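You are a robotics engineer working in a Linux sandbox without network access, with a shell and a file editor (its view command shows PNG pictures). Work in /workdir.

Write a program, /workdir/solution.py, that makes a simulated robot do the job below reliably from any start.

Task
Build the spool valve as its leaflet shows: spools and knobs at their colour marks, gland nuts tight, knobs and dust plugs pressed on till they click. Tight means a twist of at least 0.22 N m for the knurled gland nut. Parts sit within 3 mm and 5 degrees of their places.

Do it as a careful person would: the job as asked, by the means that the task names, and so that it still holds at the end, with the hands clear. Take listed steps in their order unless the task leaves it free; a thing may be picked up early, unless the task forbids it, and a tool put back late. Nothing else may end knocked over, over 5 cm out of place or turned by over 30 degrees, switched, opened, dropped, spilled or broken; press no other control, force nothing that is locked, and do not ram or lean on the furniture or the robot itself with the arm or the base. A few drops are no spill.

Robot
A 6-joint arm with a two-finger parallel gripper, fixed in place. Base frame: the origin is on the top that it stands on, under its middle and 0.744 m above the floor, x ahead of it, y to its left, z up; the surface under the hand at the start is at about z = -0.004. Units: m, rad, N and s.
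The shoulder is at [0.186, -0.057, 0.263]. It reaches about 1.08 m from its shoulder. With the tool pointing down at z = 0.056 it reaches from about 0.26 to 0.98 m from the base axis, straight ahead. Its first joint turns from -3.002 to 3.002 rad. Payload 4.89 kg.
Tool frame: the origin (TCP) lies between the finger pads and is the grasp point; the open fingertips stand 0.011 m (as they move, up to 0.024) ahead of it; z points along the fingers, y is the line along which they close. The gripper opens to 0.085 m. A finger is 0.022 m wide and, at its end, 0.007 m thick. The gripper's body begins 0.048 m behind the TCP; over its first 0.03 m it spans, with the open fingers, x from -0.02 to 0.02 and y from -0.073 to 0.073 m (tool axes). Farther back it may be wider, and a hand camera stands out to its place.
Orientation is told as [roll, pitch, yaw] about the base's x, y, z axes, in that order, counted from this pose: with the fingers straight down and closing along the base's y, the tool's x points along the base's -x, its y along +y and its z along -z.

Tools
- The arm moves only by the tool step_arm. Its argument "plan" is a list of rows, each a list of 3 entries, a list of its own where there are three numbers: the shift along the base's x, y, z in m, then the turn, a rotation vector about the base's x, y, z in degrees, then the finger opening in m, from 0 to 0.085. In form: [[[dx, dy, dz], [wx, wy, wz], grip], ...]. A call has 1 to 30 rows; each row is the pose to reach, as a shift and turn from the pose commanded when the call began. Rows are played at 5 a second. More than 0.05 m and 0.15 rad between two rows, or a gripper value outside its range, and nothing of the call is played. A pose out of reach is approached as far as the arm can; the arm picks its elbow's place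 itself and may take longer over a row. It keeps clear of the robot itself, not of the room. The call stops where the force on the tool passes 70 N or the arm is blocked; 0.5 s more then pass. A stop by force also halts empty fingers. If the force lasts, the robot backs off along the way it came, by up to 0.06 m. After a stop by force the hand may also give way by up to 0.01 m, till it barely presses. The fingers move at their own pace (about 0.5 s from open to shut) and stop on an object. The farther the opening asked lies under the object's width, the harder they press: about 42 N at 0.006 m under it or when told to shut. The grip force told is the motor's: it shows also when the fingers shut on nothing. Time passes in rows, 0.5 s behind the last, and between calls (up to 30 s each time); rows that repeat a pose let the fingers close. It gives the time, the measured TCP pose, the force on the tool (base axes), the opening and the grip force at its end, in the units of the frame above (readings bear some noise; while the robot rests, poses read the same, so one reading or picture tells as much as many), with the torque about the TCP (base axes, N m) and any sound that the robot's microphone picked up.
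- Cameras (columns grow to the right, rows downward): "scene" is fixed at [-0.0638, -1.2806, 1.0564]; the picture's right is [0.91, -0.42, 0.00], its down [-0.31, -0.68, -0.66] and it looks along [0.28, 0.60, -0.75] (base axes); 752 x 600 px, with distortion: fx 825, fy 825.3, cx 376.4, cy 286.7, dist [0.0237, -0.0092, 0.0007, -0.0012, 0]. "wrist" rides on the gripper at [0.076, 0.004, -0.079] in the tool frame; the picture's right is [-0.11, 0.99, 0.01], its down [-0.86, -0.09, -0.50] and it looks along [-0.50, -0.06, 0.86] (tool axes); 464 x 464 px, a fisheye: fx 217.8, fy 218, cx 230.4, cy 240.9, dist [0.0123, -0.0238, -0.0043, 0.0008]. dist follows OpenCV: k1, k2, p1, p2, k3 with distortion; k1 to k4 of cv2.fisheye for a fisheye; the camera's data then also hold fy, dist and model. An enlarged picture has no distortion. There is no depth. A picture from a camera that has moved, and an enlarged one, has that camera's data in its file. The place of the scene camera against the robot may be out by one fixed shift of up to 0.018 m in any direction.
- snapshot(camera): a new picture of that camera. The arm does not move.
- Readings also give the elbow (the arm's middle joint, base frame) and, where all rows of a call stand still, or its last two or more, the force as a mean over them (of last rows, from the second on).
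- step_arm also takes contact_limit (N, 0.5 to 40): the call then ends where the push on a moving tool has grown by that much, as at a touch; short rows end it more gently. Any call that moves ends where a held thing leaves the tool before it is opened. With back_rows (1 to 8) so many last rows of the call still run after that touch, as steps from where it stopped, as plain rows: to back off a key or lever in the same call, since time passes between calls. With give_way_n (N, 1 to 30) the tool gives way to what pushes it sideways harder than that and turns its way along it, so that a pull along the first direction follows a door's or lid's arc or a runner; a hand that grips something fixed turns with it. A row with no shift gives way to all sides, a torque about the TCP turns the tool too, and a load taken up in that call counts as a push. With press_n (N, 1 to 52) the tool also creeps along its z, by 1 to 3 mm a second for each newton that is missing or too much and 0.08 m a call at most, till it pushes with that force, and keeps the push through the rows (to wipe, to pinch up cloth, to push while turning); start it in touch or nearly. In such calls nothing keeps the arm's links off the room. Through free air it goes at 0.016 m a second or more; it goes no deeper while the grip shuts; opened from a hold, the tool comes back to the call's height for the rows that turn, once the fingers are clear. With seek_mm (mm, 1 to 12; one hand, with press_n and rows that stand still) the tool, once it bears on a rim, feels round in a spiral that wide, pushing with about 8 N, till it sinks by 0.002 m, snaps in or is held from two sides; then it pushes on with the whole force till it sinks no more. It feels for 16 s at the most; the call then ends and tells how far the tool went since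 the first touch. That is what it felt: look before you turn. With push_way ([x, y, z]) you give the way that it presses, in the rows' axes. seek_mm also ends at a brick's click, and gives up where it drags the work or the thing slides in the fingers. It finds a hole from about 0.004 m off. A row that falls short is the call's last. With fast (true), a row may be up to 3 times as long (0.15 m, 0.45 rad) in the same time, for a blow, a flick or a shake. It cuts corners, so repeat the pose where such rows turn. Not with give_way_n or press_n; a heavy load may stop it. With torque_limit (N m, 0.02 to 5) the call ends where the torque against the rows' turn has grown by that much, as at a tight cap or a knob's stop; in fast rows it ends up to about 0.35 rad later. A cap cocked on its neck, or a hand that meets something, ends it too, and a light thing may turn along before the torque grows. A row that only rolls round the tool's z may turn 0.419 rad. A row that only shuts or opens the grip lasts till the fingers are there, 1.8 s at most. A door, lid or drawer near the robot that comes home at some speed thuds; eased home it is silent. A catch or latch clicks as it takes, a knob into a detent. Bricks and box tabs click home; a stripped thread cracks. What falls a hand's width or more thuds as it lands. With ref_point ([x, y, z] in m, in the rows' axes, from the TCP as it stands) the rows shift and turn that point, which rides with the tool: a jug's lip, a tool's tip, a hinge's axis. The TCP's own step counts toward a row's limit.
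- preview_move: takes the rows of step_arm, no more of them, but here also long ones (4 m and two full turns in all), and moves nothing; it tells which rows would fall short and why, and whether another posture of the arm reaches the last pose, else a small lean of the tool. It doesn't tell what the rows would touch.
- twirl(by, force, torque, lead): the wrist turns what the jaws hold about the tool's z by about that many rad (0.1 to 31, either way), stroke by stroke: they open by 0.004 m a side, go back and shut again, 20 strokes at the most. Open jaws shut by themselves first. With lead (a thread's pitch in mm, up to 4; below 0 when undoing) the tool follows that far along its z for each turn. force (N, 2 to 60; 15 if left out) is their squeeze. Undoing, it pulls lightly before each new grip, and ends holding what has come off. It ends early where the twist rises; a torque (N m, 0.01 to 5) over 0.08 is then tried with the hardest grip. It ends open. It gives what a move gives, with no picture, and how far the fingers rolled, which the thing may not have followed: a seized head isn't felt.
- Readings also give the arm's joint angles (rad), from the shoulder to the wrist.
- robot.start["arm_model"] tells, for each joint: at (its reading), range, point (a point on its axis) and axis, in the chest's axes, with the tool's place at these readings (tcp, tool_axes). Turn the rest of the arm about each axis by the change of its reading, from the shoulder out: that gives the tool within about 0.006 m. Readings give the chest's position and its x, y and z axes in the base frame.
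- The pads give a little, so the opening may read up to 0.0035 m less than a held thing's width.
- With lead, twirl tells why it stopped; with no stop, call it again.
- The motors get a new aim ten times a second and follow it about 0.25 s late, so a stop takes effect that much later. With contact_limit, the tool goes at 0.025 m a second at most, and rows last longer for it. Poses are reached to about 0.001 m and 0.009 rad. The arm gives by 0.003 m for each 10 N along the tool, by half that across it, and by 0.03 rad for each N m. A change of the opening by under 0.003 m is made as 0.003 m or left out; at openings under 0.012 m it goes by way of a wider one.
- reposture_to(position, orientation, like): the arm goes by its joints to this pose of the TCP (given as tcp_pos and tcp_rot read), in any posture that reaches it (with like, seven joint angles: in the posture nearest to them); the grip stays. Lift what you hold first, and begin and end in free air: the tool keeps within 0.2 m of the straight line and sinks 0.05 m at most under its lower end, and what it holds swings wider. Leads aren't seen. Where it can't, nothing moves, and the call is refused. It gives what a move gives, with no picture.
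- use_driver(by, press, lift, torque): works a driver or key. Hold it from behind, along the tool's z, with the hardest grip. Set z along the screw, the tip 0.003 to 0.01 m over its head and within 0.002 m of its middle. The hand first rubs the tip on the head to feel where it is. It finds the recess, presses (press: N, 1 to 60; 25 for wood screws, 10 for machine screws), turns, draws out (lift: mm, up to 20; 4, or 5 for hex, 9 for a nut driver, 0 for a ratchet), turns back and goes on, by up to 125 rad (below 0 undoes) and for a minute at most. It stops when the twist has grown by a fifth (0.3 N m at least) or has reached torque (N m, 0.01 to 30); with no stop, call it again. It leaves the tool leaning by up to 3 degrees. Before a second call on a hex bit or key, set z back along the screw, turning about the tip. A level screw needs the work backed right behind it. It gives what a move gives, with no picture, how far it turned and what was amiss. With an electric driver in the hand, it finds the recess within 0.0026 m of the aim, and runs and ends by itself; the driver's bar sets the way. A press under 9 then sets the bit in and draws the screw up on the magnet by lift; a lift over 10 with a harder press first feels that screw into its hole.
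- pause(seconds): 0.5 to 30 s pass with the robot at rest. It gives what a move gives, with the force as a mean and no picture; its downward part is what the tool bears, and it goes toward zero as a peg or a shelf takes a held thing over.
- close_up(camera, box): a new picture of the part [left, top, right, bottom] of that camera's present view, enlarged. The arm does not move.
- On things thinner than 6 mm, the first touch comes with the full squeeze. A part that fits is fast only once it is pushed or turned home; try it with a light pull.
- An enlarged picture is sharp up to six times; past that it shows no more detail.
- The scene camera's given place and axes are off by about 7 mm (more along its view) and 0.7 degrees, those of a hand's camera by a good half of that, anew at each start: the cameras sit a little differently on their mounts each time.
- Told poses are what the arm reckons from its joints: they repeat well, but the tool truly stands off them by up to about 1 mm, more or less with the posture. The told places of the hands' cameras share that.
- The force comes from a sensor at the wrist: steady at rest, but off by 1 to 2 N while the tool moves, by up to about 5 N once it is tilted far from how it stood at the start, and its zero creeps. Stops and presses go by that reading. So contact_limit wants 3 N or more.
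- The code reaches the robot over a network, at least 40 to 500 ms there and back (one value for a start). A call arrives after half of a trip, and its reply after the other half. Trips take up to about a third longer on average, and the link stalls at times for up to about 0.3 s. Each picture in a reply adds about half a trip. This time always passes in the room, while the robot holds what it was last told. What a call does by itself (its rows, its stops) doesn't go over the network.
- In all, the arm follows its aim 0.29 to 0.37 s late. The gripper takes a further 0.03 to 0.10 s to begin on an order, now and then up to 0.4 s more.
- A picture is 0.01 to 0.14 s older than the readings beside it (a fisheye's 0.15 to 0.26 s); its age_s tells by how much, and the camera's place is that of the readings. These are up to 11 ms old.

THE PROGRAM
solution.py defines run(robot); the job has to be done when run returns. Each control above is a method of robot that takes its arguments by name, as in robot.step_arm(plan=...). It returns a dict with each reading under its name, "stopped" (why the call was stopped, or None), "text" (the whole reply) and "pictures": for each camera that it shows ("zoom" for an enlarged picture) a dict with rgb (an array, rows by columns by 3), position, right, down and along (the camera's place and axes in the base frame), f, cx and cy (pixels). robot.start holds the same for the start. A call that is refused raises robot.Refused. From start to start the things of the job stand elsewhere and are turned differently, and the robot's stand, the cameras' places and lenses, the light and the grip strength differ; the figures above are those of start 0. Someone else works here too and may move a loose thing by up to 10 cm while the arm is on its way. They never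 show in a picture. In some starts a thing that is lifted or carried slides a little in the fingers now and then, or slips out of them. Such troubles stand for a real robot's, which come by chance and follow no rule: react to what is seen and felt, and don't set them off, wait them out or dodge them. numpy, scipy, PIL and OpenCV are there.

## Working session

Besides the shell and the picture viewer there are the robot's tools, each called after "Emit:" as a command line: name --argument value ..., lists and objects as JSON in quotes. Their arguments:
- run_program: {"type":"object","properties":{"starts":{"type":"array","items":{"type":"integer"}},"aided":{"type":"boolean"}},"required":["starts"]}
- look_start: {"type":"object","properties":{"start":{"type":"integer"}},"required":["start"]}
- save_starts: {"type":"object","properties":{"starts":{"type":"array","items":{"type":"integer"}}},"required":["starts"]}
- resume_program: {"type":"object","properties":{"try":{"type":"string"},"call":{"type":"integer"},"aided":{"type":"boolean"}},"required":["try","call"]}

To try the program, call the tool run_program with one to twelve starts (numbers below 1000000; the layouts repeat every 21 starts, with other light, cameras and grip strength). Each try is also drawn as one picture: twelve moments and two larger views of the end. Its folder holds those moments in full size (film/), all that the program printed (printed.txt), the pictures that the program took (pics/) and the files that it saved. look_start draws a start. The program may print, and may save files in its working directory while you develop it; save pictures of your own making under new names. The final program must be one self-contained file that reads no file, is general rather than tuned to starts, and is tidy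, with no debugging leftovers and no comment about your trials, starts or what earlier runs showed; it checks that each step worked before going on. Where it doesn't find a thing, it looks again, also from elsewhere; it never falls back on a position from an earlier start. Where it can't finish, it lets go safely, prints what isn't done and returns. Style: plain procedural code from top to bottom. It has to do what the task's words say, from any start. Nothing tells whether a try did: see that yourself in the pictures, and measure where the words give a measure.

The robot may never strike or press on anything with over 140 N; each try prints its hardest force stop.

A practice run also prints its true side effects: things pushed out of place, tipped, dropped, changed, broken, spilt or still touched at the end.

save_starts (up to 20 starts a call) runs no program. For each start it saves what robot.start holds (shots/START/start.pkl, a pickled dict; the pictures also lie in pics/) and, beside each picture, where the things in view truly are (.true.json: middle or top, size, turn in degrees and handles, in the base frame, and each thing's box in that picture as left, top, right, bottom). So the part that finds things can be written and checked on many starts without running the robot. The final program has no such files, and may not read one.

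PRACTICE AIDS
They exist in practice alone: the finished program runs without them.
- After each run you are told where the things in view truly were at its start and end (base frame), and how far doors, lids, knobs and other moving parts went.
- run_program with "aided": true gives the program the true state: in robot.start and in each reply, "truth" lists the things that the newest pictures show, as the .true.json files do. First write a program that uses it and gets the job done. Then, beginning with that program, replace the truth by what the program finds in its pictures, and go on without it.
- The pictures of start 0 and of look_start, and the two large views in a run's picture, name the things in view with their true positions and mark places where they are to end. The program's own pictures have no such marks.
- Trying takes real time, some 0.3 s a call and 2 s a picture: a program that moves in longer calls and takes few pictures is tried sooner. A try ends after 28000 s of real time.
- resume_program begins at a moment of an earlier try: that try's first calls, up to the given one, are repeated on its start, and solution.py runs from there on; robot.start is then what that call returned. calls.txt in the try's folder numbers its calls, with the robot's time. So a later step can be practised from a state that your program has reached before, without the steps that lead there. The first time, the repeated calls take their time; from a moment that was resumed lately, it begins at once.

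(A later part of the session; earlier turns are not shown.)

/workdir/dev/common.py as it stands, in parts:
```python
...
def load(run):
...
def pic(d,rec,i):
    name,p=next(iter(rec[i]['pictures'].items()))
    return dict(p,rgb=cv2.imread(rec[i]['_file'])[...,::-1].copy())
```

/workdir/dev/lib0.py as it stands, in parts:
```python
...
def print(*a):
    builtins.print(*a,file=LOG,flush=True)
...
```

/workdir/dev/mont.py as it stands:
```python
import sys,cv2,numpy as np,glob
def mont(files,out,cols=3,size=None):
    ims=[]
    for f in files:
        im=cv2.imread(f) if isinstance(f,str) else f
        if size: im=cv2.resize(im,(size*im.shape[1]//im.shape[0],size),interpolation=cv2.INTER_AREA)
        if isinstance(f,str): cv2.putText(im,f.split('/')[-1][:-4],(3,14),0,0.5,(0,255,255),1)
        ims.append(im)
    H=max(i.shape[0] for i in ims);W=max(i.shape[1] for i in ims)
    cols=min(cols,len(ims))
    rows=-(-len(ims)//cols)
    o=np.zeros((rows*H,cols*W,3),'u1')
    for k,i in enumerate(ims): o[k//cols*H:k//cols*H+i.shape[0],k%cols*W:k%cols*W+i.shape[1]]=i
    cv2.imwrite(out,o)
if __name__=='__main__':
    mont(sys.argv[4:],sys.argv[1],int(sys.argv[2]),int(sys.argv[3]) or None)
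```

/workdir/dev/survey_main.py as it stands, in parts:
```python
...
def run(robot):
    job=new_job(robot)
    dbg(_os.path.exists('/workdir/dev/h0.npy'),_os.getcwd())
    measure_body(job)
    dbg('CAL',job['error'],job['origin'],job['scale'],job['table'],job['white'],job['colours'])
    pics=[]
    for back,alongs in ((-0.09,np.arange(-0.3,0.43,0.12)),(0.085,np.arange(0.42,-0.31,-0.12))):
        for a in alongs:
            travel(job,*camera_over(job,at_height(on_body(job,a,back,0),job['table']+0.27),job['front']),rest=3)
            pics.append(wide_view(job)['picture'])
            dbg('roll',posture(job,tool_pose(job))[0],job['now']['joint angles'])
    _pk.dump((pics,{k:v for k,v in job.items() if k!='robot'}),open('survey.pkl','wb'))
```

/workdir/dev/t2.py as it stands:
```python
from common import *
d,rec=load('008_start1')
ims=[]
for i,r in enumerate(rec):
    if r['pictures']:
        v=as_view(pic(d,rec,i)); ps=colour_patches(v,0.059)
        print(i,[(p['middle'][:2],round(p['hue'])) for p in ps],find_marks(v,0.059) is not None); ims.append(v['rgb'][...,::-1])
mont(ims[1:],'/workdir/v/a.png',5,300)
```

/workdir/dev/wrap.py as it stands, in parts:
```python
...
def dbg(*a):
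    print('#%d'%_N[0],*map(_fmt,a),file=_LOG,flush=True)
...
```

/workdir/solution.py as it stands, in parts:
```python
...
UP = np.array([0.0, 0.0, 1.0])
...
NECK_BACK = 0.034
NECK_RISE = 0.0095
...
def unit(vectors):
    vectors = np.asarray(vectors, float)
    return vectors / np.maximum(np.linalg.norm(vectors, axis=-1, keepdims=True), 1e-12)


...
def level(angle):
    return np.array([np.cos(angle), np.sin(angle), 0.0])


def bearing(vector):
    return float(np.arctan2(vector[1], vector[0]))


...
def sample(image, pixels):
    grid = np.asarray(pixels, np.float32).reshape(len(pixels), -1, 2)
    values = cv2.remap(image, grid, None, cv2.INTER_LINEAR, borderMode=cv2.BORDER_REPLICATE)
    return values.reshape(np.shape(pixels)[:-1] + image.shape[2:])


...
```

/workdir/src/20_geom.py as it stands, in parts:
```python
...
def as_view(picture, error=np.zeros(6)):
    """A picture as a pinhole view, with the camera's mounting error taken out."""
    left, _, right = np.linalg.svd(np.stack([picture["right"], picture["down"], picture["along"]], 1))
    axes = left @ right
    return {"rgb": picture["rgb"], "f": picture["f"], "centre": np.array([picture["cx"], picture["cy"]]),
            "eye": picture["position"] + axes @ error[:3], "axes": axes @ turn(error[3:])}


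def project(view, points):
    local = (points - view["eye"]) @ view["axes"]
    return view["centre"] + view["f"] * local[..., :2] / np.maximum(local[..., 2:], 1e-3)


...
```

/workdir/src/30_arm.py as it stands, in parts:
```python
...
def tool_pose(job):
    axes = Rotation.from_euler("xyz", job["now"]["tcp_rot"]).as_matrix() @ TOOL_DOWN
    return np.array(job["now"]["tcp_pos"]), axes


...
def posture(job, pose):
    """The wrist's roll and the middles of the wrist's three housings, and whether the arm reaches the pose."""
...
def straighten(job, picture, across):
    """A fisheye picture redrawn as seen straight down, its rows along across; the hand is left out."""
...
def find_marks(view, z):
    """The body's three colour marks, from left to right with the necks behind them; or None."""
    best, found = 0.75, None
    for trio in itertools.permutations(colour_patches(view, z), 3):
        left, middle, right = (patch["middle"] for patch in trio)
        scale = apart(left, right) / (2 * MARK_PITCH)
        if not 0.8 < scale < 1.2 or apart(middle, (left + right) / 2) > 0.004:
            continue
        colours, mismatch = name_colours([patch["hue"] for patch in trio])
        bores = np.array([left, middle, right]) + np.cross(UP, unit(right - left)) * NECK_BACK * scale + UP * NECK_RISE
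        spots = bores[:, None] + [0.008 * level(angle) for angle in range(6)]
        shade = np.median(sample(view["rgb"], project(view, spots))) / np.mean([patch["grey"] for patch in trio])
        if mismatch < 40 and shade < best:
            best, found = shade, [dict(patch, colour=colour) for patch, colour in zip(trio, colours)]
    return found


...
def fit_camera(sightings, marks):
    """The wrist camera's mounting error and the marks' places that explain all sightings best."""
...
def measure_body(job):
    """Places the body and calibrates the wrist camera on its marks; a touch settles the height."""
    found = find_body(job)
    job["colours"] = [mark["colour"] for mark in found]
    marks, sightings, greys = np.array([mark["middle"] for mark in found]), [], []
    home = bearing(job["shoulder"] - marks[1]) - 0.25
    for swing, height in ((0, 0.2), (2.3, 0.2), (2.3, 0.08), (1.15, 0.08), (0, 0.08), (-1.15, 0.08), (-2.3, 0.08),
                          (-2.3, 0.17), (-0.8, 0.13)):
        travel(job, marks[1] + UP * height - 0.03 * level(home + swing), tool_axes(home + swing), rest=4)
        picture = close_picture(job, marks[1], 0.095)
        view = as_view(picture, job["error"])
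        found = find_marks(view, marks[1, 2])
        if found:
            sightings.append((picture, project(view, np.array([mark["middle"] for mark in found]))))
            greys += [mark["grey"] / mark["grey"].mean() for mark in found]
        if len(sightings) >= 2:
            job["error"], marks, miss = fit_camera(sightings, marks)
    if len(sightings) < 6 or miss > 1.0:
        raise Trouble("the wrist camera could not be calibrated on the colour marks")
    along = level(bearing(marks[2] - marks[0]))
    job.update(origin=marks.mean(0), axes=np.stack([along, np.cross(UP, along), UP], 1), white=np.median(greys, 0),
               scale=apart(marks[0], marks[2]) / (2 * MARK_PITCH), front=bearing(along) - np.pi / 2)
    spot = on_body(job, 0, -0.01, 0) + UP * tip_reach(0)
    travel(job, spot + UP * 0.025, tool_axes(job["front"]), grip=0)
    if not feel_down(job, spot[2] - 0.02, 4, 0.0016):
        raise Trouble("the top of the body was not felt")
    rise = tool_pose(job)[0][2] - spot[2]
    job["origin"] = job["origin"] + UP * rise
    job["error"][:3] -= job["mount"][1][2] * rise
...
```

```bash
cd /workdir/dev && cat > t3.py <<'E'
from common import *
d,rec=load('008_start1')
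S=[];marks=None
for i,r in enumerate(rec):
    if r['pictures'] and i>0:
        p=pic(d,rec,i); v=as_view(p); f=find_marks(v,0.059)
        print(i,[(m['middle'][:2],round(m['hue']),m['colour']) for m in f])
        if marks is None: marks=np.array([m['middle'] for m in f]); continue
        S.append((p,project(v,np.array([m['middle'] for m in f]))))
e,m,miss=fit_camera(S,marks); print(e,m,miss)
for p,px in S: print((project(as_view(p,e),m)-px).ravel())
E
python t3.py; python t2.py >/dev/null; cat ../runs/008_start1/log.txt | cut -c1-220 | head -60
```

```text
2 [(array([ 0.3076, -0.5415]), 5, 'red'), (array([ 0.3099, -0.607 ]), 45, 'yellow'), (array([ 0.312 , -0.6724]), 144, 'green')]
4 [(array([ 0.3077, -0.5409]), 5, 'red'), (array([ 0.3099, -0.6064]), 45, 'yellow'), (array([ 0.3122, -0.6721]), 145, 'green')]
7 [(array([ 0.3181, -0.6706]), 145, 'green'), (array([ 0.3159, -0.605 ]), 45, 'yellow'), (array([ 0.3136, -0.5393]), 5, 'red')]
9 [(array([ 0.3136, -0.5392]), 5, 'red'), (array([ 0.3158, -0.6049]), 46, 'yellow'), (array([ 0.3181, -0.6706]), 145, 'green')]
11 [(array([ 0.3108, -0.5421]), 5, 'red'), (array([ 0.3131, -0.6077]), 44, 'yellow'), (array([ 0.3154, -0.6733]), 145, 'green')]
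13 [(array([ 0.3075, -0.5409]), 4, 'red'), (array([ 0.3097, -0.6066]), 45, 'yellow'), (array([ 0.3119, -0.6723]), 145, 'green')]
15 [(array([ 0.3073, -0.5375]), 5, 'red'), (array([ 0.3095, -0.6032]), 47, 'yellow'), (array([ 0.3118, -0.6688]), 145, 'green')]
17 [(array([ 0.3101, -0.5352]), 5, 'red'), (array([ 0.3123, -0.601 ]), 46, 'yellow'), (array([ 0.3147, -0.6668]), 145, 'green')]
19 [(array([ 0.3146, -0.6665]), 144, 'green'), (array([ 0.3124, -0.6009]), 46, 'yellow'), (array([ 0.3102, -0.5353]), 5, 'red')]
21 [(array([ 0.3066, -0.5384]), 5, 'red'), (array([ 0.3089, -0.604 ]), 46, 'yellow'), (array([ 0.3111, -0.6697]), 145, 'green')]
[ 0.0074  0.0206  0.0413  0.0907 -0.022   0.0417] [[ 0.3124 -0.5781  0.1787]
 [ 0.3115 -0.6052  0.1825]
 [ 0.3112 -0.6293  0.1888]] 56.816441066155775
[  0.1234  14.7137   0.9287  -5.2577   3.878  -17.9857]
[ 174.5225  194.0247   -1.1989    1.6598 -169.3027 -177.3441]
[ 0.5733 -1.09    0.1436 -3.3194  1.8001  0.1237]
[-0.1623 -0.5539 -0.6347 -0.0165  0.4341  2.7724]
[-0.2114 -0.0521 -1.088   1.2129 -0.2696  4.616 ]
[ 0.1535 -2.656  -0.2832  0.4585 -0.0214  2.784 ]
[-0.6352 -0.8589  1.6634 -0.41   -0.2004  2.7267]
[-145.9961  115.0452   -0.1071    0.1961  134.6734 -107.0193]
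[ 12.729   12.2875  -1.3769  -1.2774 -12.6657 -13.7731]
#0 True /workdir/runs/008_start1
  1 measure_body/find_body/travel {'plan': 13} t 3.4 [0.3594, -0.6831, 0.3203] [0.0, 0.004, -1.166] F [0.31, -0.36, 0.06] Tz -0.03 g 0.0852 0.1 
  2 measure_body/find_body close_up
  3 measure_body/travel {'plan': 9} t 6.0 [0.3139, -0.6364, 0.2593] [0.0, 0.0, -1.431] F [-0.12, -0.44, -0.35] Tz -0.01 g 0.0852 0.1 
  4 measure_body close_up
  5 measure_body/travel {'plan': 20} t 10.9 [0.3289, -0.584, 0.2589] [-0.002, -0.002, 0.871] F [-0.3, -0.5, -0.2] Tz -0.02 g 0.0852 0.1 
  6 measure_body/travel {'plan': 4} t 12.4 [0.3288, -0.5841, 0.2589] [-0.002, -0.002, 0.869] F [-0.15, -0.35, -0.41] Tz -0.02 g 0.0852 0.3 
  7 measure_body close_up
  8 measure_body/travel {'plan': 7} t 15.0 [0.3313, -0.5821, 0.2303] [-0.002, -0.002, 0.869] F [0.16, -0.47, -0.21] Tz -0.03 g 0.0852 0.0 
  9 measure_body close_up
  10 measure_body/travel {'plan': 15} t 18.9 [0.3399, -0.6136, 0.2304] [0.005, 0.002, -0.274] F [-0.11, -0.24, -0.18] Tz -0.02 g 0.0852 0.1 
  11 measure_body close_up
  12 measure_body/travel {'plan': 15} t 22.7 [0.3157, -0.6348, 0.2301] [0.001, -0.005, -1.429] F [0.1, -0.19, -0.15] Tz 0.02 g 0.0852 0.0 
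  13 measure_body close_up
  14 measure_body/travel {'plan': 15} t 26.6 [0.2857, -0.6211, 0.2303] [0.005, 0.0, -2.581] F [0.31, -0.38, 0.0] Tz -0.01 g 0.0852 0.0 
  15 measure_body close_up
  16 measure_body/travel {'plan': 15} t 30.5 [0.287, -0.5883, 0.2297] [0.002, 0.005, 2.552] F [0.22, -0.39, -0.2] Tz 0.0 g 0.0852 0.0 
  17 measure_body close_up
  18 measure_body/travel {'plan': 9} t 33.1 [0.287, -0.5889, 0.3204] [-0.003, -0.004, 2.552] F [0.05, -0.22, 0.07] Tz -0.01 g 0.0852 0.1 
  19 measure_body close_up
  20 measure_body/travel {'plan': 18} t 37.6 [0.2931, -0.6293, 0.2798] [0.0, 0.005, -2.229] F [0.02, -0.13, 0.04] Tz -0.01 g 0.0852 0.0 
  21 measure_body close_up
#21 Traceback (most recent call last):
  File "solution.py", line 702, in run
    try: _run(p)
         ~~~~^^^
  File "solution.py", line 659, in run
    measure_body(job)
    ~~~~~~~~~~~~^^^^^
  File "solution.py", line 629, in measure_body
    raise Trouble("the wrist camera could not be calibrated on the colour marks")
<run_path>.Trouble: the wrist camera could not be calibrated on the colour marks

#21 real 26.76 cpu 0.7141
```

View /workdir/v/a.png

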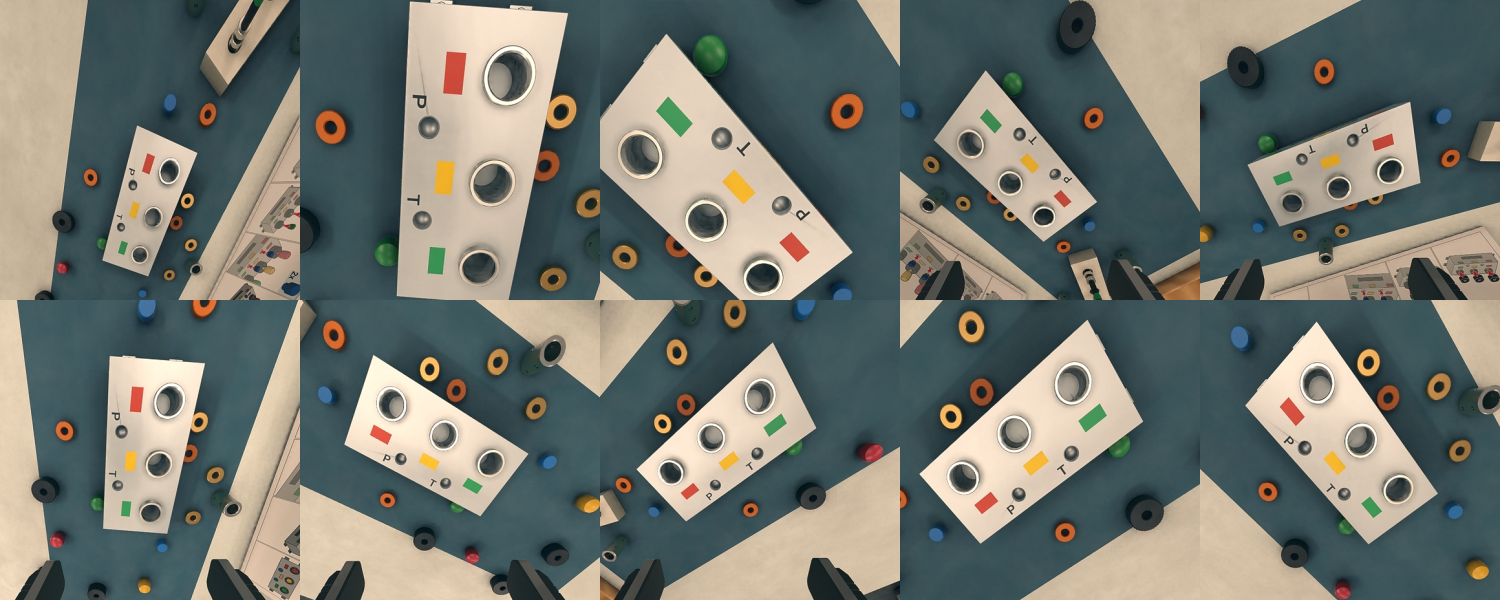

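```bash
cd /workdir && python - <<'E'
s=open('src/30_arm.py').read()
s=s.replace('''        bores = np.array([left, middle, right]) + np.cross(UP, unit(right - left)) * NECK_BACK * scale + UP * NECK_RISE
        spots = bores[:, None] + [0.008 * level(angle) for angle in range(6)]
        shade = np.median(sample(view["rgb"], project(view, spots))) / np.mean([patch["grey"] for patch in trio])
''','''        row = np.linspace(left, right, 5) + np.cross(UP, unit(right - left)) * NECK_BACK * scale + UP * NECK_RISE
        spots = sample(view["rgb"], project(view, row[:, None] + [0.008 * level(angle) for angle in range(6)]))
        shade = np.median(spots[::2]) / (np.median(spots[1::2], (1, 2)).min() + 1)
''')
s=s.replace('''    job["colours"] = [mark["colour"] for mark in found]
    marks, sightings, greys = np.array([mark["middle"] for mark in found]), [], []
''','''    colours, marks = [mark["colour"] for mark in found], np.array([mark["middle"] for mark in found])
    sightings, greys, votes = [], [], 0
''')
s=s.replace('''        if found:
            sightings.append((picture, project(view, np.array([mark["middle"] for mark in found]))))
            greys += [mark["grey"] / mark["grey"].mean() for mark in found]
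''','''        for way in (1, -1):
            if found and [mark["colour"] for mark in found[::way]] == colours:
                sightings.append((picture, project(view, np.array([mark["middle"] for mark in found[::way]]))))
                greys += [mark["grey"] / mark["grey"].mean() for mark in found]
                votes += way
''')
s=s.replace('''    along = level(bearing(marks[2] - marks[0]))
    job.update(origin''','''    if votes < 0:
        colours, marks = colours[::-1], marks[::-1]
    along = level(bearing(marks[2] - marks[0]))
    job["colours"] = colours
    job.update(origin''')
open('src/30_arm.py','w').write(s)
s=open('dev/survey_main.py').read()
s=s.replace("            dbg('roll',posture(job,tool_pose(job))[0],job['now']['joint angles'])\n","            tr.append(list(_TRUTH))\n").replace("    pics=[]\n","    pics=[];tr=[]\n").replace("{k:v for k,v in job.items() if k!='robot'})","dict({k:v for k,v in job.items() if k!='robot'},truth=tr))")
open('dev/survey_main.py','w').write(s)
E
cat src/*.py dev/survey_main.py dev/wrap.py > solution.py; cd dev; python t3.py | tail -13
```

```text
21 [(array([ 0.3066, -0.5384]), 5, 'red'), (array([ 0.3089, -0.604 ]), 46, 'yellow'), (array([ 0.3111, -0.6697]), 145, 'green')]
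[ 0.0022  0.0006 -0.0028  0.0024  0.004  -0.0062] [[ 0.3097 -0.5392  0.0633]
 [ 0.3124 -0.6044  0.0634]
 [ 0.3151 -0.6696  0.0633]] 0.16422756618797504
[-0.3582  0.1799 -0.302   0.2524 -0.2045  0.2489]
[ 0.1721 -0.015   0.2067 -0.0013  0.186  -0.0628]
[ 0.1174 -0.0575  0.1011 -0.1183  0.1313 -0.1325]
[0.1809 0.2414 0.123  0.2279 0.0647 0.2124]
[ 0.1367 -0.029   0.1095 -0.0051  0.1453  0.0246]
[-0.3205  0.0067 -0.3786 -0.0359 -0.2625  0.0559]
[ 0.0065 -0.2398 -0.0806 -0.2513 -0.1692 -0.1666]
[-0.0197 -0.0704 -0.0752 -0.0637 -0.1222 -0.0515]
[ 0.2163 -0.1844  0.1773 -0.0905  0.2101 -0.0835]
```

Emit:
run_program --starts '[0,1,2,3,4,5,6,7,8,9]' --aided true

```text
start 0: the program ran to its end; ended at 90 s after 52 calls; force stops 0; side effects: none; picture: runs/009_start0/film.png
truly, at the start (base frame, m): steel sleeve middle [0.302, -0.198, 0.021], turned -122.0 degrees; brass guide bush middle [0.365, -0.27, 0.001], turned 87.0 degrees; seal ring middle [0.493, -0.476, 0.0], turned 166.0 degrees; red-banded spool middle [0.458, -0.284, 0.052], turned 12.0 degrees; steel sleeve middle [0.197, -0.388, 0.021], turned -59.0 degrees; brass guide bush middle [0.452, -0.574, 0.001], turned -69.0 degrees; seal ring middle [0.387, -0.659, 0.0], turned -107.0 degrees; yellow-banded spool middle [0.438, -0.333, 0.052], turned -106.0 degrees; steel sleeve middle [0.217, -0.329, 0.021], turned 73.0 degrees; brass guide bush middle [0.227, -0.238, 0.001], turned 16.0 degrees; seal ring middle [0.543, -0.7, 0.0], turned 35.0 degrees; green-banded spool middle [0.479, -0.235, 0.052], turned 93.0 degrees; knurled gland nut middle [0.279, -0.844, 0.006], turned 167.0 degrees; red knob middle [0.309, -0.485, 0.01], turned -132.0 degrees; knurled gland nut middle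 [0.344, -0.698, 0.006], turned 63.0 degrees; yellow knob middle [0.256, -0.698, 0.01], turned -57.0 degrees
truly, at the end (base frame, m): steel sleeve middle [0.302, -0.198, 0.021], turned -122.0 degrees; brass guide bush middle [0.365, -0.27, 0.001], turned 87.0 degrees; seal ring middle [0.493, -0.476, 0.0], turned 166.0 degrees; red-banded spool middle [0.458, -0.284, 0.052], turned 12.0 degrees; steel sleeve middle [0.197, -0.388, 0.021], turned -59.0 degrees; brass guide bush middle [0.452, -0.574, 0.001], turned -69.0 degrees; seal ring middle [0.387, -0.659, 0.0], turned -107.0 degrees; yellow-banded spool middle [0.438, -0.333, 0.052], turned -106.0 degrees; steel sleeve middle [0.217, -0.329, 0.021], turned 73.0 degrees; brass guide bush middle [0.227, -0.238, 0.001], turned 16.0 degrees; seal ring middle [0.543, -0.7, 0.0], turned 35.0 degrees; green-banded spool middle [0.479, -0.235, 0.052], turned 93.0 degrees; knurled gland nut middle [0.279, -0.844, 0.006], turned 167.0 degrees; red knob middle [0.309, -0.485, 0.01], turned -132.0 degrees; knurled gland nut middle [0.344, -0.698, 0.006], turned 63.0 degrees; yellow knob middle [0.256, -0.698, 0.01], turned -57.0 degrees

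start 1: the program ran to its end; ended at 88 s after 52 calls; force stops 0; side effects: none; picture: runs/009_start1/film.png
truly, at the start (base frame, m): steel sleeve middle [0.466, -0.657, 0.023], turned 84.0 degrees; brass guide bush middle [0.432, -0.696, 0.003], turned -118.0 degrees; seal ring middle [0.397, -0.595, 0.002], turned -96.0 degrees; red-banded spool middle [0.383, -0.328, 0.053], turned -88.0 degrees; steel sleeve middle [0.453, -0.328, 0.023], turned -35.0 degrees; brass guide bush middle [0.445, -0.621, 0.003], turned -56.0 degrees; seal ring middle [0.372, -0.439, 0.002], turned 171.0 degrees; yellow-banded spool middle [0.4, -0.278, 0.053], turned 161.0 degrees; steel sleeve middle [0.3, -0.348, 0.023], turned 11.0 degrees; brass guide bush middle [0.399, -0.554, 0.003], turned 1.0 degrees; seal ring middle [0.217, -0.583, 0.002], turned -111.0 degrees; green-banded spool middle [0.366, -0.378, 0.053], turned -68.0 degrees; knurled gland nut middle [0.169, -0.865, 0.008], turned 134.0 degrees; red knob middle [0.201, -0.766, 0.011], turned -74.0 degrees; knurled gland nut middle [0.184, -0.674, 0.008], turned 89.0 degrees; yellow knob middle [0.376, -0.859, 0.011], turned 117.0 degrees
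truly, at the end (base frame, m): steel sleeve middle [0.466, -0.657, 0.023], turned 84.0 degrees; brass guide bush middle [0.432, -0.696, 0.003], turned -118.0 degrees; seal ring middle [0.397, -0.595, 0.002], turned -96.0 degrees; red-banded spool middle [0.383, -0.328, 0.053], turned -88.0 degrees; steel sleeve middle [0.453, -0.328, 0.023], turned -35.0 degrees; brass guide bush middle [0.445, -0.621, 0.003], turned -56.0 degrees; seal ring middle [0.372, -0.439, 0.002], turned 171.0 degrees; yellow-banded spool middle [0.4, -0.278, 0.053], turned 161.0 degrees; steel sleeve middle [0.3, -0.348, 0.023], turned 11.0 degrees; brass guide bush middle [0.399, -0.554, 0.003], turned 1.0 degrees; seal ring middle [0.217, -0.583, 0.002], turned -111.0 degrees; green-banded spool middle [0.366, -0.378, 0.053], turned -68.0 degrees; knurled gland nut middle [0.169, -0.865, 0.008], turned 134.0 degrees; red knob middle [0.201, -0.766, 0.011], turned -74.0 degrees; knurled gland nut middle [0.184, -0.674, 0.008], turned 89.0 degrees; yellow knob middle [0.376, -0.859, 0.011], turned 117.0 degrees

start 2: the program ran to its end; ended at 104 s after 52 calls; force stops 0; side effects: none; picture: runs/009_start2/film.png
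truly, at the start (base frame, m): steel sleeve middle [0.401, -0.625, 0.016], turned 11.0 degrees; brass guide bush middle [0.173, -0.641, -0.004], turned -150.0 degrees; seal ring middle [0.458, -0.567, -0.005], turned -134.0 degrees; red-banded spool middle [0.405, -0.335, 0.047], turned -12.0 degrees; steel sleeve middle [0.438, -0.439, 0.016], turned -51.0 degrees; brass guide bush middle [0.131, -0.373, -0.004], turned -116.0 degrees; seal ring middle [0.426, -0.716, -0.005], turned 8.0 degrees; yellow-banded spool middle [0.411, -0.227, 0.047], turned -135.0 degrees; steel sleeve middle [0.254, -0.346, 0.016], turned 96.0 degrees; brass guide bush middle [0.329, -0.363, -0.004], turned 29.0 degrees; seal ring middle [0.148, -0.272, -0.005], turned -133.0 degrees; green-banded spool middle [0.408, -0.281, 0.047], turned 101.0 degrees; knurled gland nut middle [0.224, -0.896, 0.001], turned -67.0 degrees; red knob middle [0.359, -0.746, 0.005], turned 23.0 degrees; knurled gland nut middle [0.288, -0.78, 0.001], turned -72.0 degrees; yellow knob middle [0.155, -0.794, 0.005], turned 166.0 degrees
truly, at the end (base frame, m): steel sleeve middle [0.401, -0.625, 0.016], turned 11.0 degrees; brass guide bush middle [0.173, -0.641, -0.004], turned -150.0 degrees; seal ring middle [0.458, -0.567, -0.005], turned -134.0 degrees; red-banded spool middle [0.405, -0.335, 0.047], turned -12.0 degrees; steel sleeve middle [0.438, -0.439, 0.016], turned -51.0 degrees; brass guide bush middle [0.131, -0.373, -0.004], turned -116.0 degrees; seal ring middle [0.426, -0.716, -0.005], turned 8.0 degrees; yellow-banded spool middle [0.411, -0.227, 0.047], turned -135.0 degrees; steel sleeve middle [0.254, -0.346, 0.016], turned 96.0 degrees; brass guide bush middle [0.329, -0.363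, -0.004], turned 29.0 degrees; seal ring middle [0.148, -0.272, -0.005], turned -133.0 degrees; green-banded spool middle [0.408, -0.281, 0.047], turned 101.0 degrees; knurled gland nut middle [0.224, -0.896, 0.001], turned -67.0 degrees; red knob middle [0.359, -0.746, 0.005], turned 23.0 degrees; knurled gland nut middle [0.288, -0.78, 0.001], turned -72.0 degrees; yellow knob middle [0.155, -0.794, 0.005], turned 166.0 degrees

start 3: the program ran to its end; ended at 86 s after 52 calls; force stops 0; side effects: none; picture: runs/009_start3/film.png
truly, at the start (base frame, m): steel sleeve middle [0.314, -0.624, 0.023], turned 148.0 degrees; brass guide bush middle [0.402, -0.738, 0.004], turned -2.0 degrees; seal ring middle [0.485, -0.463, 0.003], turned 71.0 degrees; red-banded spool middle [0.437, -0.291, 0.053], turned -89.0 degrees; steel sleeve middle [0.3, -0.162, 0.023], turned -49.0 degrees; brass guide bush middle [0.358, -0.293, 0.004], turned -169.0 degrees; seal ring middle [0.439, -0.397, 0.003], turned -1.0 degrees; yellow-banded spool middle [0.442, -0.188, 0.053], turned -172.0 degrees; steel sleeve middle [0.223, -0.45, 0.023], turned -159.0 degrees; brass guide bush middle [0.281, -0.337, 0.004], turned -45.0 degrees; seal ring middle [0.391, -0.6, 0.003], turned 124.0 degrees; green-banded spool middle [0.44, -0.239, 0.053], turned 86.0 degrees; knurled gland nut middle [0.446, -0.557, 0.008], turned 57.0 degrees; red knob middle [0.221, -0.798, 0.012], turned -42.0 degrees; knurled gland nut middle [0.229, -0.31, 0.008], turned 79.0 degrees; yellow knob middle [0.48, -0.756, 0.012], turned -93.0 degrees
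truly, at the end (base frame, m): steel sleeve middle [0.314, -0.624, 0.023], turned 148.0 degrees; brass guide bush middle [0.402, -0.738, 0.004], turned -2.0 degrees; seal ring middle [0.485, -0.463, 0.003], turned 71.0 degrees; red-banded spool middle [0.437, -0.291, 0.053], turned -89.0 degrees; steel sleeve middle [0.3, -0.162, 0.023], turned -49.0 degrees; brass guide bush middle [0.358, -0.293, 0.004], turned -169.0 degrees; seal ring middle [0.439, -0.397, 0.003], turned -1.0 degrees; yellow-banded spool middle [0.442, -0.188, 0.053], turned -172.0 degrees; steel sleeve middle [0.223, -0.45, 0.023], turned -159.0 degrees; brass guide bush middle [0.281, -0.337, 0.004], turned -45.0 degrees; seal ring middle [0.391, -0.6, 0.003], turned 124.0 degrees; green-banded spool middle [0.44, -0.239, 0.053], turned 86.0 degrees; knurled gland nut middle [0.446, -0.557, 0.008], turned 57.0 degrees; red knob middle [0.221, -0.798, 0.012], turned -42.0 degrees; knurled gland nut middle [0.229, -0.31, 0.008], turned 79.0 degrees; yellow knob middle [0.48, -0.756, 0.012], turned -93.0 degrees

start 4: the program ran to its end; ended at 98 s after 52 calls; force stops 0; side effects: none; picture: runs/009_start4/film.png
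truly, at the start (base frame, m): steel sleeve middle [0.229, -0.417, 0.02], turned 58.0 degrees; brass guide bush middle [0.369, -0.551, 0.0], turned 109.0 degrees; seal ring middle [0.367, -0.627, 0.0], turned 172.0 degrees; red-banded spool middle [0.386, -0.424, 0.051], turned 77.0 degrees; steel sleeve middle [0.311, -0.299, 0.02], turned 38.0 degrees; brass guide bush middle [0.395, -0.885, 0.0], turned -29.0 degrees; seal ring middle [0.106, -0.618, 0.0], turned -3.0 degrees; yellow-banded spool middle [0.381, -0.371, 0.051], turned 69.0 degrees; steel sleeve middle [0.127, -0.464, 0.02], turned -36.0 degrees; brass guide bush middle [0.118, -0.838, 0.0], turned -152.0 degrees; seal ring middle [0.359, -0.757, 0.0], turned -149.0 degrees; green-banded spool middle [0.377, -0.318, 0.051], turned 82.0 degrees; knurled gland nut middle [0.179, -0.762, 0.005], turned 137.0 degrees; red knob middle [0.095, -0.798, 0.009], turned -97.0 degrees; knurled gland nut middle [0.32, -0.878, 0.005], turned -88.0 degrees; yellow knob middle [0.168, -0.457, 0.009], turned 96.0 degrees
truly, at the end (base frame, m): steel sleeve middle [0.229, -0.417, 0.02], turned 58.0 degrees; brass guide bush middle [0.369, -0.551, 0.0], turned 109.0 degrees; seal ring middle [0.367, -0.627, 0.0], turned 172.0 degrees; red-banded spool middle [0.386, -0.424, 0.051], turned 77.0 degrees; steel sleeve middle [0.311, -0.299, 0.02], turned 38.0 degrees; brass guide bush middle [0.395, -0.885, 0.0], turned -29.0 degrees; seal ring middle [0.106, -0.618, 0.0], turned -3.0 degrees; yellow-banded spool middle [0.381, -0.371, 0.051], turned 69.0 degrees; steel sleeve middle [0.127, -0.464, 0.02], turned -36.0 degrees; brass guide bush middle [0.118, -0.838, 0.0], turned -152.0 degrees; seal ring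 middle [0.359, -0.757, 0.0], turned -149.0 degrees; green-banded spool middle [0.377, -0.318, 0.051], turned 82.0 degrees; knurled gland nut middle [0.179, -0.762, 0.005], turned 137.0 degrees; red knob middle [0.095, -0.798, 0.009], turned -97.0 degrees; knurled gland nut middle [0.32, -0.878, 0.005], turned -88.0 degrees; yellow knob middle [0.168, -0.457, 0.009], turned 96.0 degrees

start 5: the program ran to its end; ended at 96 s after 51 calls; force stops 0; side effects: none; picture: runs/009_start5/film.png
truly, at the start (base frame, m): steel sleeve middle [0.416, -0.272, 0.015], turned 10.0 degrees; brass guide bush middle [0.408, -0.009, -0.005], turned -21.0 degrees; seal ring middle [0.169, -0.195, -0.006], turned 172.0 degrees; red-banded spool middle [0.349, -0.034, 0.046], turned 27.0 degrees; steel sleeve middle [0.406, -0.448, 0.015], turned -7.0 degrees; brass guide bush middle [0.415, -0.396, -0.005], turned -139.0 degrees; seal ring middle [0.216, -0.29, -0.006], turned 66.0 degrees; yellow-banded spool middle [0.331, -0.14, 0.046], turned 139.0 degrees; steel sleeve middle [0.406, -0.337, 0.015], turned 113.0 degrees; brass guide bush middle [0.483, -0.629, -0.005], turned 21.0 degrees; seal ring middle [0.246, -0.687, -0.006], turned -89.0 degrees; green-banded spool middle [0.34, -0.087, 0.046], turned -25.0 degrees; knurled gland nut middle [0.268, -0.506, 0.0], turned 22.0 degrees; red knob middle [0.349, -0.647, 0.004], turned -93.0 degrees; knurled gland nut middle [0.154, -0.328, 0.0], turned 56.0 degrees; yellow knob middle [0.393, -0.55, 0.004], turned 118.0 degrees
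truly, at the end (base frame, m): steel sleeve middle [0.416, -0.272, 0.015], turned 10.0 degrees; brass guide bush middle [0.408, -0.009, -0.005], turned -21.0 degrees; seal ring middle [0.169, -0.195, -0.006], turned 172.0 degrees; red-banded spool middle [0.349, -0.034, 0.046], turned 27.0 degrees; steel sleeve middle [0.406, -0.448, 0.015], turned -7.0 degrees; brass guide bush middle [0.415, -0.396, -0.005], turned -139.0 degrees; seal ring middle [0.216, -0.29, -0.006], turned 66.0 degrees; yellow-banded spool middle [0.331, -0.14, 0.046], turned 139.0 degrees; steel sleeve middle [0.406, -0.337, 0.015], turned 113.0 degrees; brass guide bush middle [0.483, -0.629, -0.005], turned 21.0 degrees; seal ring middle [0.246, -0.687, -0.006], turned -89.0 degrees; green-banded spool middle [0.34, -0.087, 0.046], turned -25.0 degrees; knurled gland nut middle [0.268, -0.506, 0.0], turned 22.0 degrees; red knob middle [0.349, -0.647, 0.004], turned -93.0 degrees; knurled gland nut middle [0.154, -0.328, 0.0], turned 56.0 degrees; yellow knob middle [0.393, -0.55, 0.004], turned 118.0 degrees

start 6: the program ran to its end; ended at 94 s after 52 calls; force stops 0; side effects: none; picture: runs/009_start6/film.png
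truly, at the start (base frame, m): steel sleeve middle [0.173, -0.325, 0.018], turned 45.0 degrees; brass guide bush middle [0.179, -0.426, -0.002], turned -165.0 degrees; seal ring middle [0.149, -0.846, -0.003], turned -158.0 degrees; red-banded spool middle [0.393, -0.361, 0.048], turned -17.0 degrees; steel sleeve middle [0.314, -0.336, 0.018], turned -134.0 degrees; brass guide bush middle [0.179, -0.687, -0.002], turned 86.0 degrees; seal ring middle [0.186, -0.618, -0.003], turned -135.0 degrees; yellow-banded spool middle [0.396, -0.414, 0.048], turned 179.0 degrees; steel sleeve middle [0.21, -0.272, 0.018], turned 166.0 degrees; brass guide bush middle [0.212, -0.566, -0.002], turned -68.0 degrees; seal ring middle [0.37, -0.491, -0.003], turned 116.0 degrees; green-banded spool middle [0.389, -0.308, 0.048], turned -132.0 degrees; knurled gland nut middle [0.401, -0.768, 0.003], turned -141.0 degrees; red knob middle [0.242, -0.751, 0.007], turned 85.0 degrees; knurled gland nut middle [0.152, -0.77, 0.003], turned 62.0 degrees; yellow knob middle [0.127, -0.502, 0.007], turned -76.0 degrees
truly, at the end (base frame, m): steel sleeve middle [0.173, -0.325, 0.018], turned 45.0 degrees; brass guide bush middle [0.179, -0.426, -0.002], turned -165.0 degrees; seal ring middle [0.149, -0.846, -0.003], turned -158.0 degrees; red-banded spool middle [0.393, -0.361, 0.048], turned -17.0 degrees; steel sleeve middle [0.314, -0.336, 0.018], turned -134.0 degrees; brass guide bush middle [0.179, -0.687, -0.002], turned 86.0 degrees; seal ring middle [0.186, -0.618, -0.003], turned -135.0 degrees; yellow-banded spool middle [0.396, -0.414, 0.048], turned 179.0 degrees; steel sleeve middle [0.21, -0.272, 0.018], turned 166.0 degrees; brass guide bush middle [0.212,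 -0.566, -0.002], turned -68.0 degrees; seal ring middle [0.37, -0.491, -0.003], turned 116.0 degrees; green-banded spool middle [0.389, -0.308, 0.048], turned -132.0 degrees; knurled gland nut middle [0.401, -0.768, 0.003], turned -141.0 degrees; red knob middle [0.242, -0.751, 0.007], turned 85.0 degrees; knurled gland nut middle [0.152, -0.77, 0.003], turned 62.0 degrees; yellow knob middle [0.127, -0.502, 0.007], turned -76.0 degrees

start 7: the program ran to its end; ended at 106 s after 51 calls; force stops 0; side effects: none; picture: runs/009_start7/film.png
truly, at the start (base frame, m): steel sleeve middle [0.604, 0.024, 0.016], turned 48.0 degrees; brass guide bush middle [0.334, -0.022, -0.004], turned -86.0 degrees; seal ring middle [0.341, 0.112, -0.005], turned -33.0 degrees; red-banded spool middle [0.39, 0.158, 0.046], turned 112.0 degrees; steel sleeve middle [0.623, -0.022, 0.016], turned 21.0 degrees; brass guide bush middle [0.462, -0.141, -0.004], turned -29.0 degrees; seal ring middle [0.76, -0.097, -0.005], turned -143.0 degrees; yellow-banded spool middle [0.424, 0.117, 0.046], turned -66.0 degrees; steel sleeve middle [0.42, -0.058, 0.016], turned -31.0 degrees; brass guide bush middle [0.418, 0.241, -0.004], turned -50.0 degrees; seal ring middle [0.612, -0.267, -0.005], turned 79.0 degrees; green-banded spool middle [0.457, 0.077, 0.046], turned -126.0 degrees; knurled gland nut middle [0.671, -0.179, 0.001], turned -44.0 degrees; red knob middle [0.548, -0.291, 0.004], turned 93.0 degrees; knurled gland nut middle [0.614, -0.178, 0.001], turned 139.0 degrees; yellow knob middle [0.726, -0.288, 0.004], turned 33.0 degrees
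truly, at the end (base frame, m): steel sleeve middle [0.604, 0.024, 0.016], turned 48.0 degrees; brass guide bush middle [0.334, -0.022, -0.004], turned -86.0 degrees; seal ring middle [0.341, 0.112, -0.005], turned -33.0 degrees; red-banded spool middle [0.39, 0.158, 0.046], turned 112.0 degrees; steel sleeve middle [0.623, -0.022, 0.016], turned 21.0 degrees; brass guide bush middle [0.462, -0.141, -0.004], turned -29.0 degrees; seal ring middle [0.76, -0.097, -0.005], turned -143.0 degrees; yellow-banded spool middle [0.424, 0.117, 0.046], turned -66.0 degrees; steel sleeve middle [0.42, -0.058, 0.016], turned -31.0 degrees; brass guide bush middle [0.418, 0.241, -0.004], turned -50.0 degrees; seal ring middle [0.612, -0.267, -0.005], turned 79.0 degrees; green-banded spool middle [0.457, 0.077, 0.046], turned -126.0 degrees; knurled gland nut middle [0.671, -0.179, 0.001], turned -44.0 degrees; red knob middle [0.548, -0.291, 0.004], turned 93.0 degrees; knurled gland nut middle [0.614, -0.178, 0.001], turned 139.0 degrees; yellow knob middle [0.726, -0.288, 0.004], turned 33.0 degrees

start 8: the program ran to its end; ended at 89 s after 52 calls; force stops 0; side effects: none; picture: runs/009_start8/film.png
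truly, at the start (base frame, m): steel sleeve middle [0.792, -0.246, 0.017], turned 125.0 degrees; brass guide bush middle [0.47, -0.04, -0.003], turned 15.0 degrees; seal ring middle [0.697, -0.131, -0.004], turned 16.0 degrees; red-banded spool middle [0.513, 0.019, 0.047], turned 66.0 degrees; steel sleeve middle [0.474, -0.194, 0.017], turned -147.0 degrees; brass guide bush middle [0.778, -0.536, -0.003], turned 136.0 degrees; seal ring middle [0.871, -0.332, -0.004], turned -93.0 degrees; yellow-banded spool middle [0.595, -0.05, 0.047], turned -121.0 degrees; steel sleeve middle [0.389, -0.114, 0.017], turned 164.0 degrees; brass guide bush middle [0.427, -0.134, -0.003], turned -54.0 degrees; seal ring middle [0.642, -0.34, -0.004], turned 155.0 degrees; green-banded spool middle [0.554, -0.015, 0.047], turned -72.0 degrees; knurled gland nut middle [0.529, -0.273, 0.002], turned -32.0 degrees; red knob middle [0.769, -0.337, 0.005], turned 17.0 degrees; knurled gland nut middle [0.841, -0.485, 0.002], turned 43.0 degrees; yellow knob middle [0.631, -0.433, 0.005], turned 134.0 degrees
truly, at the end (base frame, m): steel sleeve middle [0.792, -0.246, 0.017], turned 125.0 degrees; brass guide bush middle [0.47, -0.04, -0.003], turned 15.0 degrees; seal ring middle [0.697, -0.131, -0.004], turned 16.0 degrees; red-banded spool middle [0.513, 0.019, 0.047], turned 66.0 degrees; steel sleeve middle [0.474, -0.194, 0.017], turned -147.0 degrees; brass guide bush middle [0.778, -0.536, -0.003], turned 136.0 degrees; seal ring middle [0.871, -0.332, -0.004], turned -93.0 degrees; yellow-banded spool middle [0.595, -0.05, 0.047], turned -121.0 degrees; steel sleeve middle [0.389, -0.114, 0.017], turned 164.0 degrees; brass guide bush middle [0.427, -0.134, -0.003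], turned -54.0 degrees; seal ring middle [0.642, -0.34, -0.004], turned 155.0 degrees; green-banded spool middle [0.554, -0.015, 0.047], turned -72.0 degrees; knurled gland nut middle [0.529, -0.273, 0.002], turned -32.0 degrees; red knob middle [0.769, -0.337, 0.005], turned 17.0 degrees; knurled gland nut middle [0.841, -0.485, 0.002], turned 43.0 degrees; yellow knob middle [0.631, -0.433, 0.005], turned 134.0 degrees

start 9: the program ran to its end; ended at 108 s after 52 calls; force stops 0; side effects: none; picture: runs/009_start9/film.png
truly, at the start (base frame, m): steel sleeve middle [0.331, -0.191, 0.022], turned -71.0 degrees; brass guide bush middle [0.183, -0.227, 0.003], turned -58.0 degrees; seal ring middle [0.316, -0.729, 0.002], turned -159.0 degrees; red-banded spool middle [0.417, -0.315, 0.052], turned 90.0 degrees; steel sleeve middle [0.327, -0.329, 0.022], turned -169.0 degrees; brass guide bush middle [0.406, -0.734, 0.003], turned -98.0 degrees; seal ring middle [0.353, -0.254, 0.002], turned 146.0 degrees; yellow-banded spool middle [0.399, -0.363, 0.052], turned 126.0 degrees; steel sleeve middle [0.211, -0.385, 0.022], turned 35.0 degrees; brass guide bush middle [0.412, -0.492, 0.003], turned -120.0 degrees; seal ring middle [0.294, -0.376, 0.002], turned -160.0 degrees; green-banded spool middle [0.435, -0.267, 0.052], turned 80.0 degrees; knurled gland nut middle [0.238, -0.767, 0.008], turned -134.0 degrees; red knob middle [0.296, -0.797, 0.011], turned 84.0 degrees; knurled gland nut middle [0.272, -0.697, 0.008], turned 163.0 degrees; yellow knob middle [0.124, -0.66, 0.011], turned 72.0 degrees
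truly, at the end (base frame, m): steel sleeve middle [0.331, -0.191, 0.022], turned -71.0 degrees; brass guide bush middle [0.183, -0.227, 0.003], turned -58.0 degrees; seal ring middle [0.316, -0.729, 0.002], turned -159.0 degrees; red-banded spool middle [0.417, -0.315, 0.052], turned 90.0 degrees; steel sleeve middle [0.327, -0.329, 0.022], turned -169.0 degrees; brass guide bush middle [0.406, -0.734, 0.003], turned -98.0 degrees; seal ring middle [0.353, -0.254, 0.002], turned 146.0 degrees; yellow-banded spool middle [0.399, -0.363, 0.052], turned 126.0 degrees; steel sleeve middle [0.211, -0.385, 0.022], turned 35.0 degrees; brass guide bush middle [0.412, -0.492, 0.003], turned -120.0 degrees; seal ring middle [0.294, -0.376, 0.002], turned -160.0 degrees; green-banded spool middle [0.435, -0.267, 0.052], turned 80.0 degrees; knurled gland nut middle [0.238, -0.767, 0.008], turned -134.0 degrees; red knob middle [0.296, -0.797, 0.011], turned 84.0 degrees; knurled gland nut middle [0.272, -0.697, 0.008], turned 163.0 degrees; yellow knob middle [0.124, -0.66, 0.011], turned 72.0 degrees
```

```bash
cd /workdir/dev && grep -h "CAL\|real" ../runs/009_start*/log.txt | cut -c1-200; cat > t4.py <<'E'
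from common import *
pics,job=pickle.load(open('/workdir/runs/009_start%s/survey.pkl'%sys.argv[1],'rb'))
print(job['truth'][3][:2], {t['name'] for tr in job['truth'] for t in tr})
vs=[straighten(job,p,job['axes'][:,0]) for p in pics]
mont([(v['rgb']*(0.4+0.6*v['usable'][...,None])).astype(np.uint8)[...,::-1] for v in vs[::2]+vs[-1:]],'/workdir/v/a.png',4,450)
E
python t4.py 4
```

```text
#24 CAL [0.0006, 0.001, -0.0103, 0.0035, 0.0003, 0.0075] [0.3585, -0.4781, 0.0559] 1.013 -0.004105 [1.0979000329971313, 0.9660999774932861, 0.9361000061035156] [red, yellow, green]
#52 real 74.98 cpu 1.78
#24 CAL [0.0025, -0.0026, 0.0032, 0.0022, 0.0021, -0.0011] [0.3125, -0.6045, 0.0573] 1.002 -0.002034 [1.090399980545044, 1.00600004196167, 0.9021000266075134] [red, yellow, green]
#52 real 71.5 cpu 1.698
#24 CAL [0.0045, -0.0016, -0.0005, 0.0023, -0.0023, 0.0035] [0.2955, -0.5388, 0.0524] 1.028 -0.008498 [0.9973000288009644, 1.0202000141143799, 0.9814000129699707] [red, yellow, green]
#52 real 79.93 cpu 1.786
#24 CAL [0.0002, -0.0009, -0.0058, -0.0099, 0.0049, -0.0054] [0.3311, -0.4675, 0.057] 0.9901 -0.001633 [0.9642999768257141, 1.0118999481201172, 1.0262000560760498] [red, yellow, green]
#52 real 71.39 cpu 1.733
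#24 CAL [0.003, 0.0, 0.0072, -0.0035, 0.0016, 0.0119] [0.2403, -0.628, 0.0555] 1.018 -0.004758 [1.0151000022888184, 1.0267000198364258, 0.9575999975204468] [red, yellow, green]
#52 real 79.98 cpu 1.813
#23 CAL [0.0002, 0.0029, 0.0015, -0.002, 0.0035, -0.0112] [0.2938, -0.3418, 0.0507] 1.021 -0.009761 [1.1088999509811401, 1.0019999742507935, 0.8902999758720398] [red, yellow, green]
#51 real 80.46 cpu 1.78
#24 CAL [-0.0045, -0.0007, 0.0056, -0.0069, 0.0129, -0.0261] [0.2742, -0.5563, 0.0524] 1.012 -0.007499 [0.9959999918937683, 0.9983999729156494, 1.0077999830245972] [red, yellow, green]
#52 real 74.19 cpu 1.764
#23 CAL [-0.0005, 0.002, 0.0056, 0.0037, 0.0034, -0.0015] [0.5128, -0.0891, 0.0499] 1.001 -0.009375 [1.0429999828338623, 0.9546999931335449, 1.0] [red, yellow, green]
#51 real 85.76 cpu 1.78
#24 CAL [-0.0022, -0.0007, 0.0064, 0.006, 0.0049, 0.005] [0.6558, -0.2321, 0.0512] 1.016 -0.008991 [1.0187000036239624, 1.0164999961853027, 0.9664000272750854] [red, yellow, green]
#52 real 72.18 cpu 1.79
#24 CAL [-0.0027, 0.0055, -0.0062, 0.0071, 0.0002, -0.0164] [0.2699, -0.5203, 0.0555] 0.9768 -0.002346 [0.9670000076293945, 0.9715999960899353, 1.0609999895095825] [red, yellow, green]
#52 real 82.81 cpu 1.689
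[{'name': 'steel sleeve', 'centre': [0.229, -0.417, 0.02], 'size': [0.024, 0.024, 0.051], 'yaw': 58.0, 'tilt': 0, 'foot_top_z': [-0.005, 0.046]}, {'name': 'brass guide bush', 'centre': [0.369, -0.551, 0.0], 'size': [0.024, 0.024, 0.011], 'yaw': 109.0, 'tilt': 0, 'foot_top_z': [-0.005, 0.006]}] {'green-banded spool', 'yellow knob', 'brass guide bush', 'yellow-banded spool', 'seal ring', 'knurled gland nut', 'red knob', 'steel sleeve', 'red-banded spool'}
```

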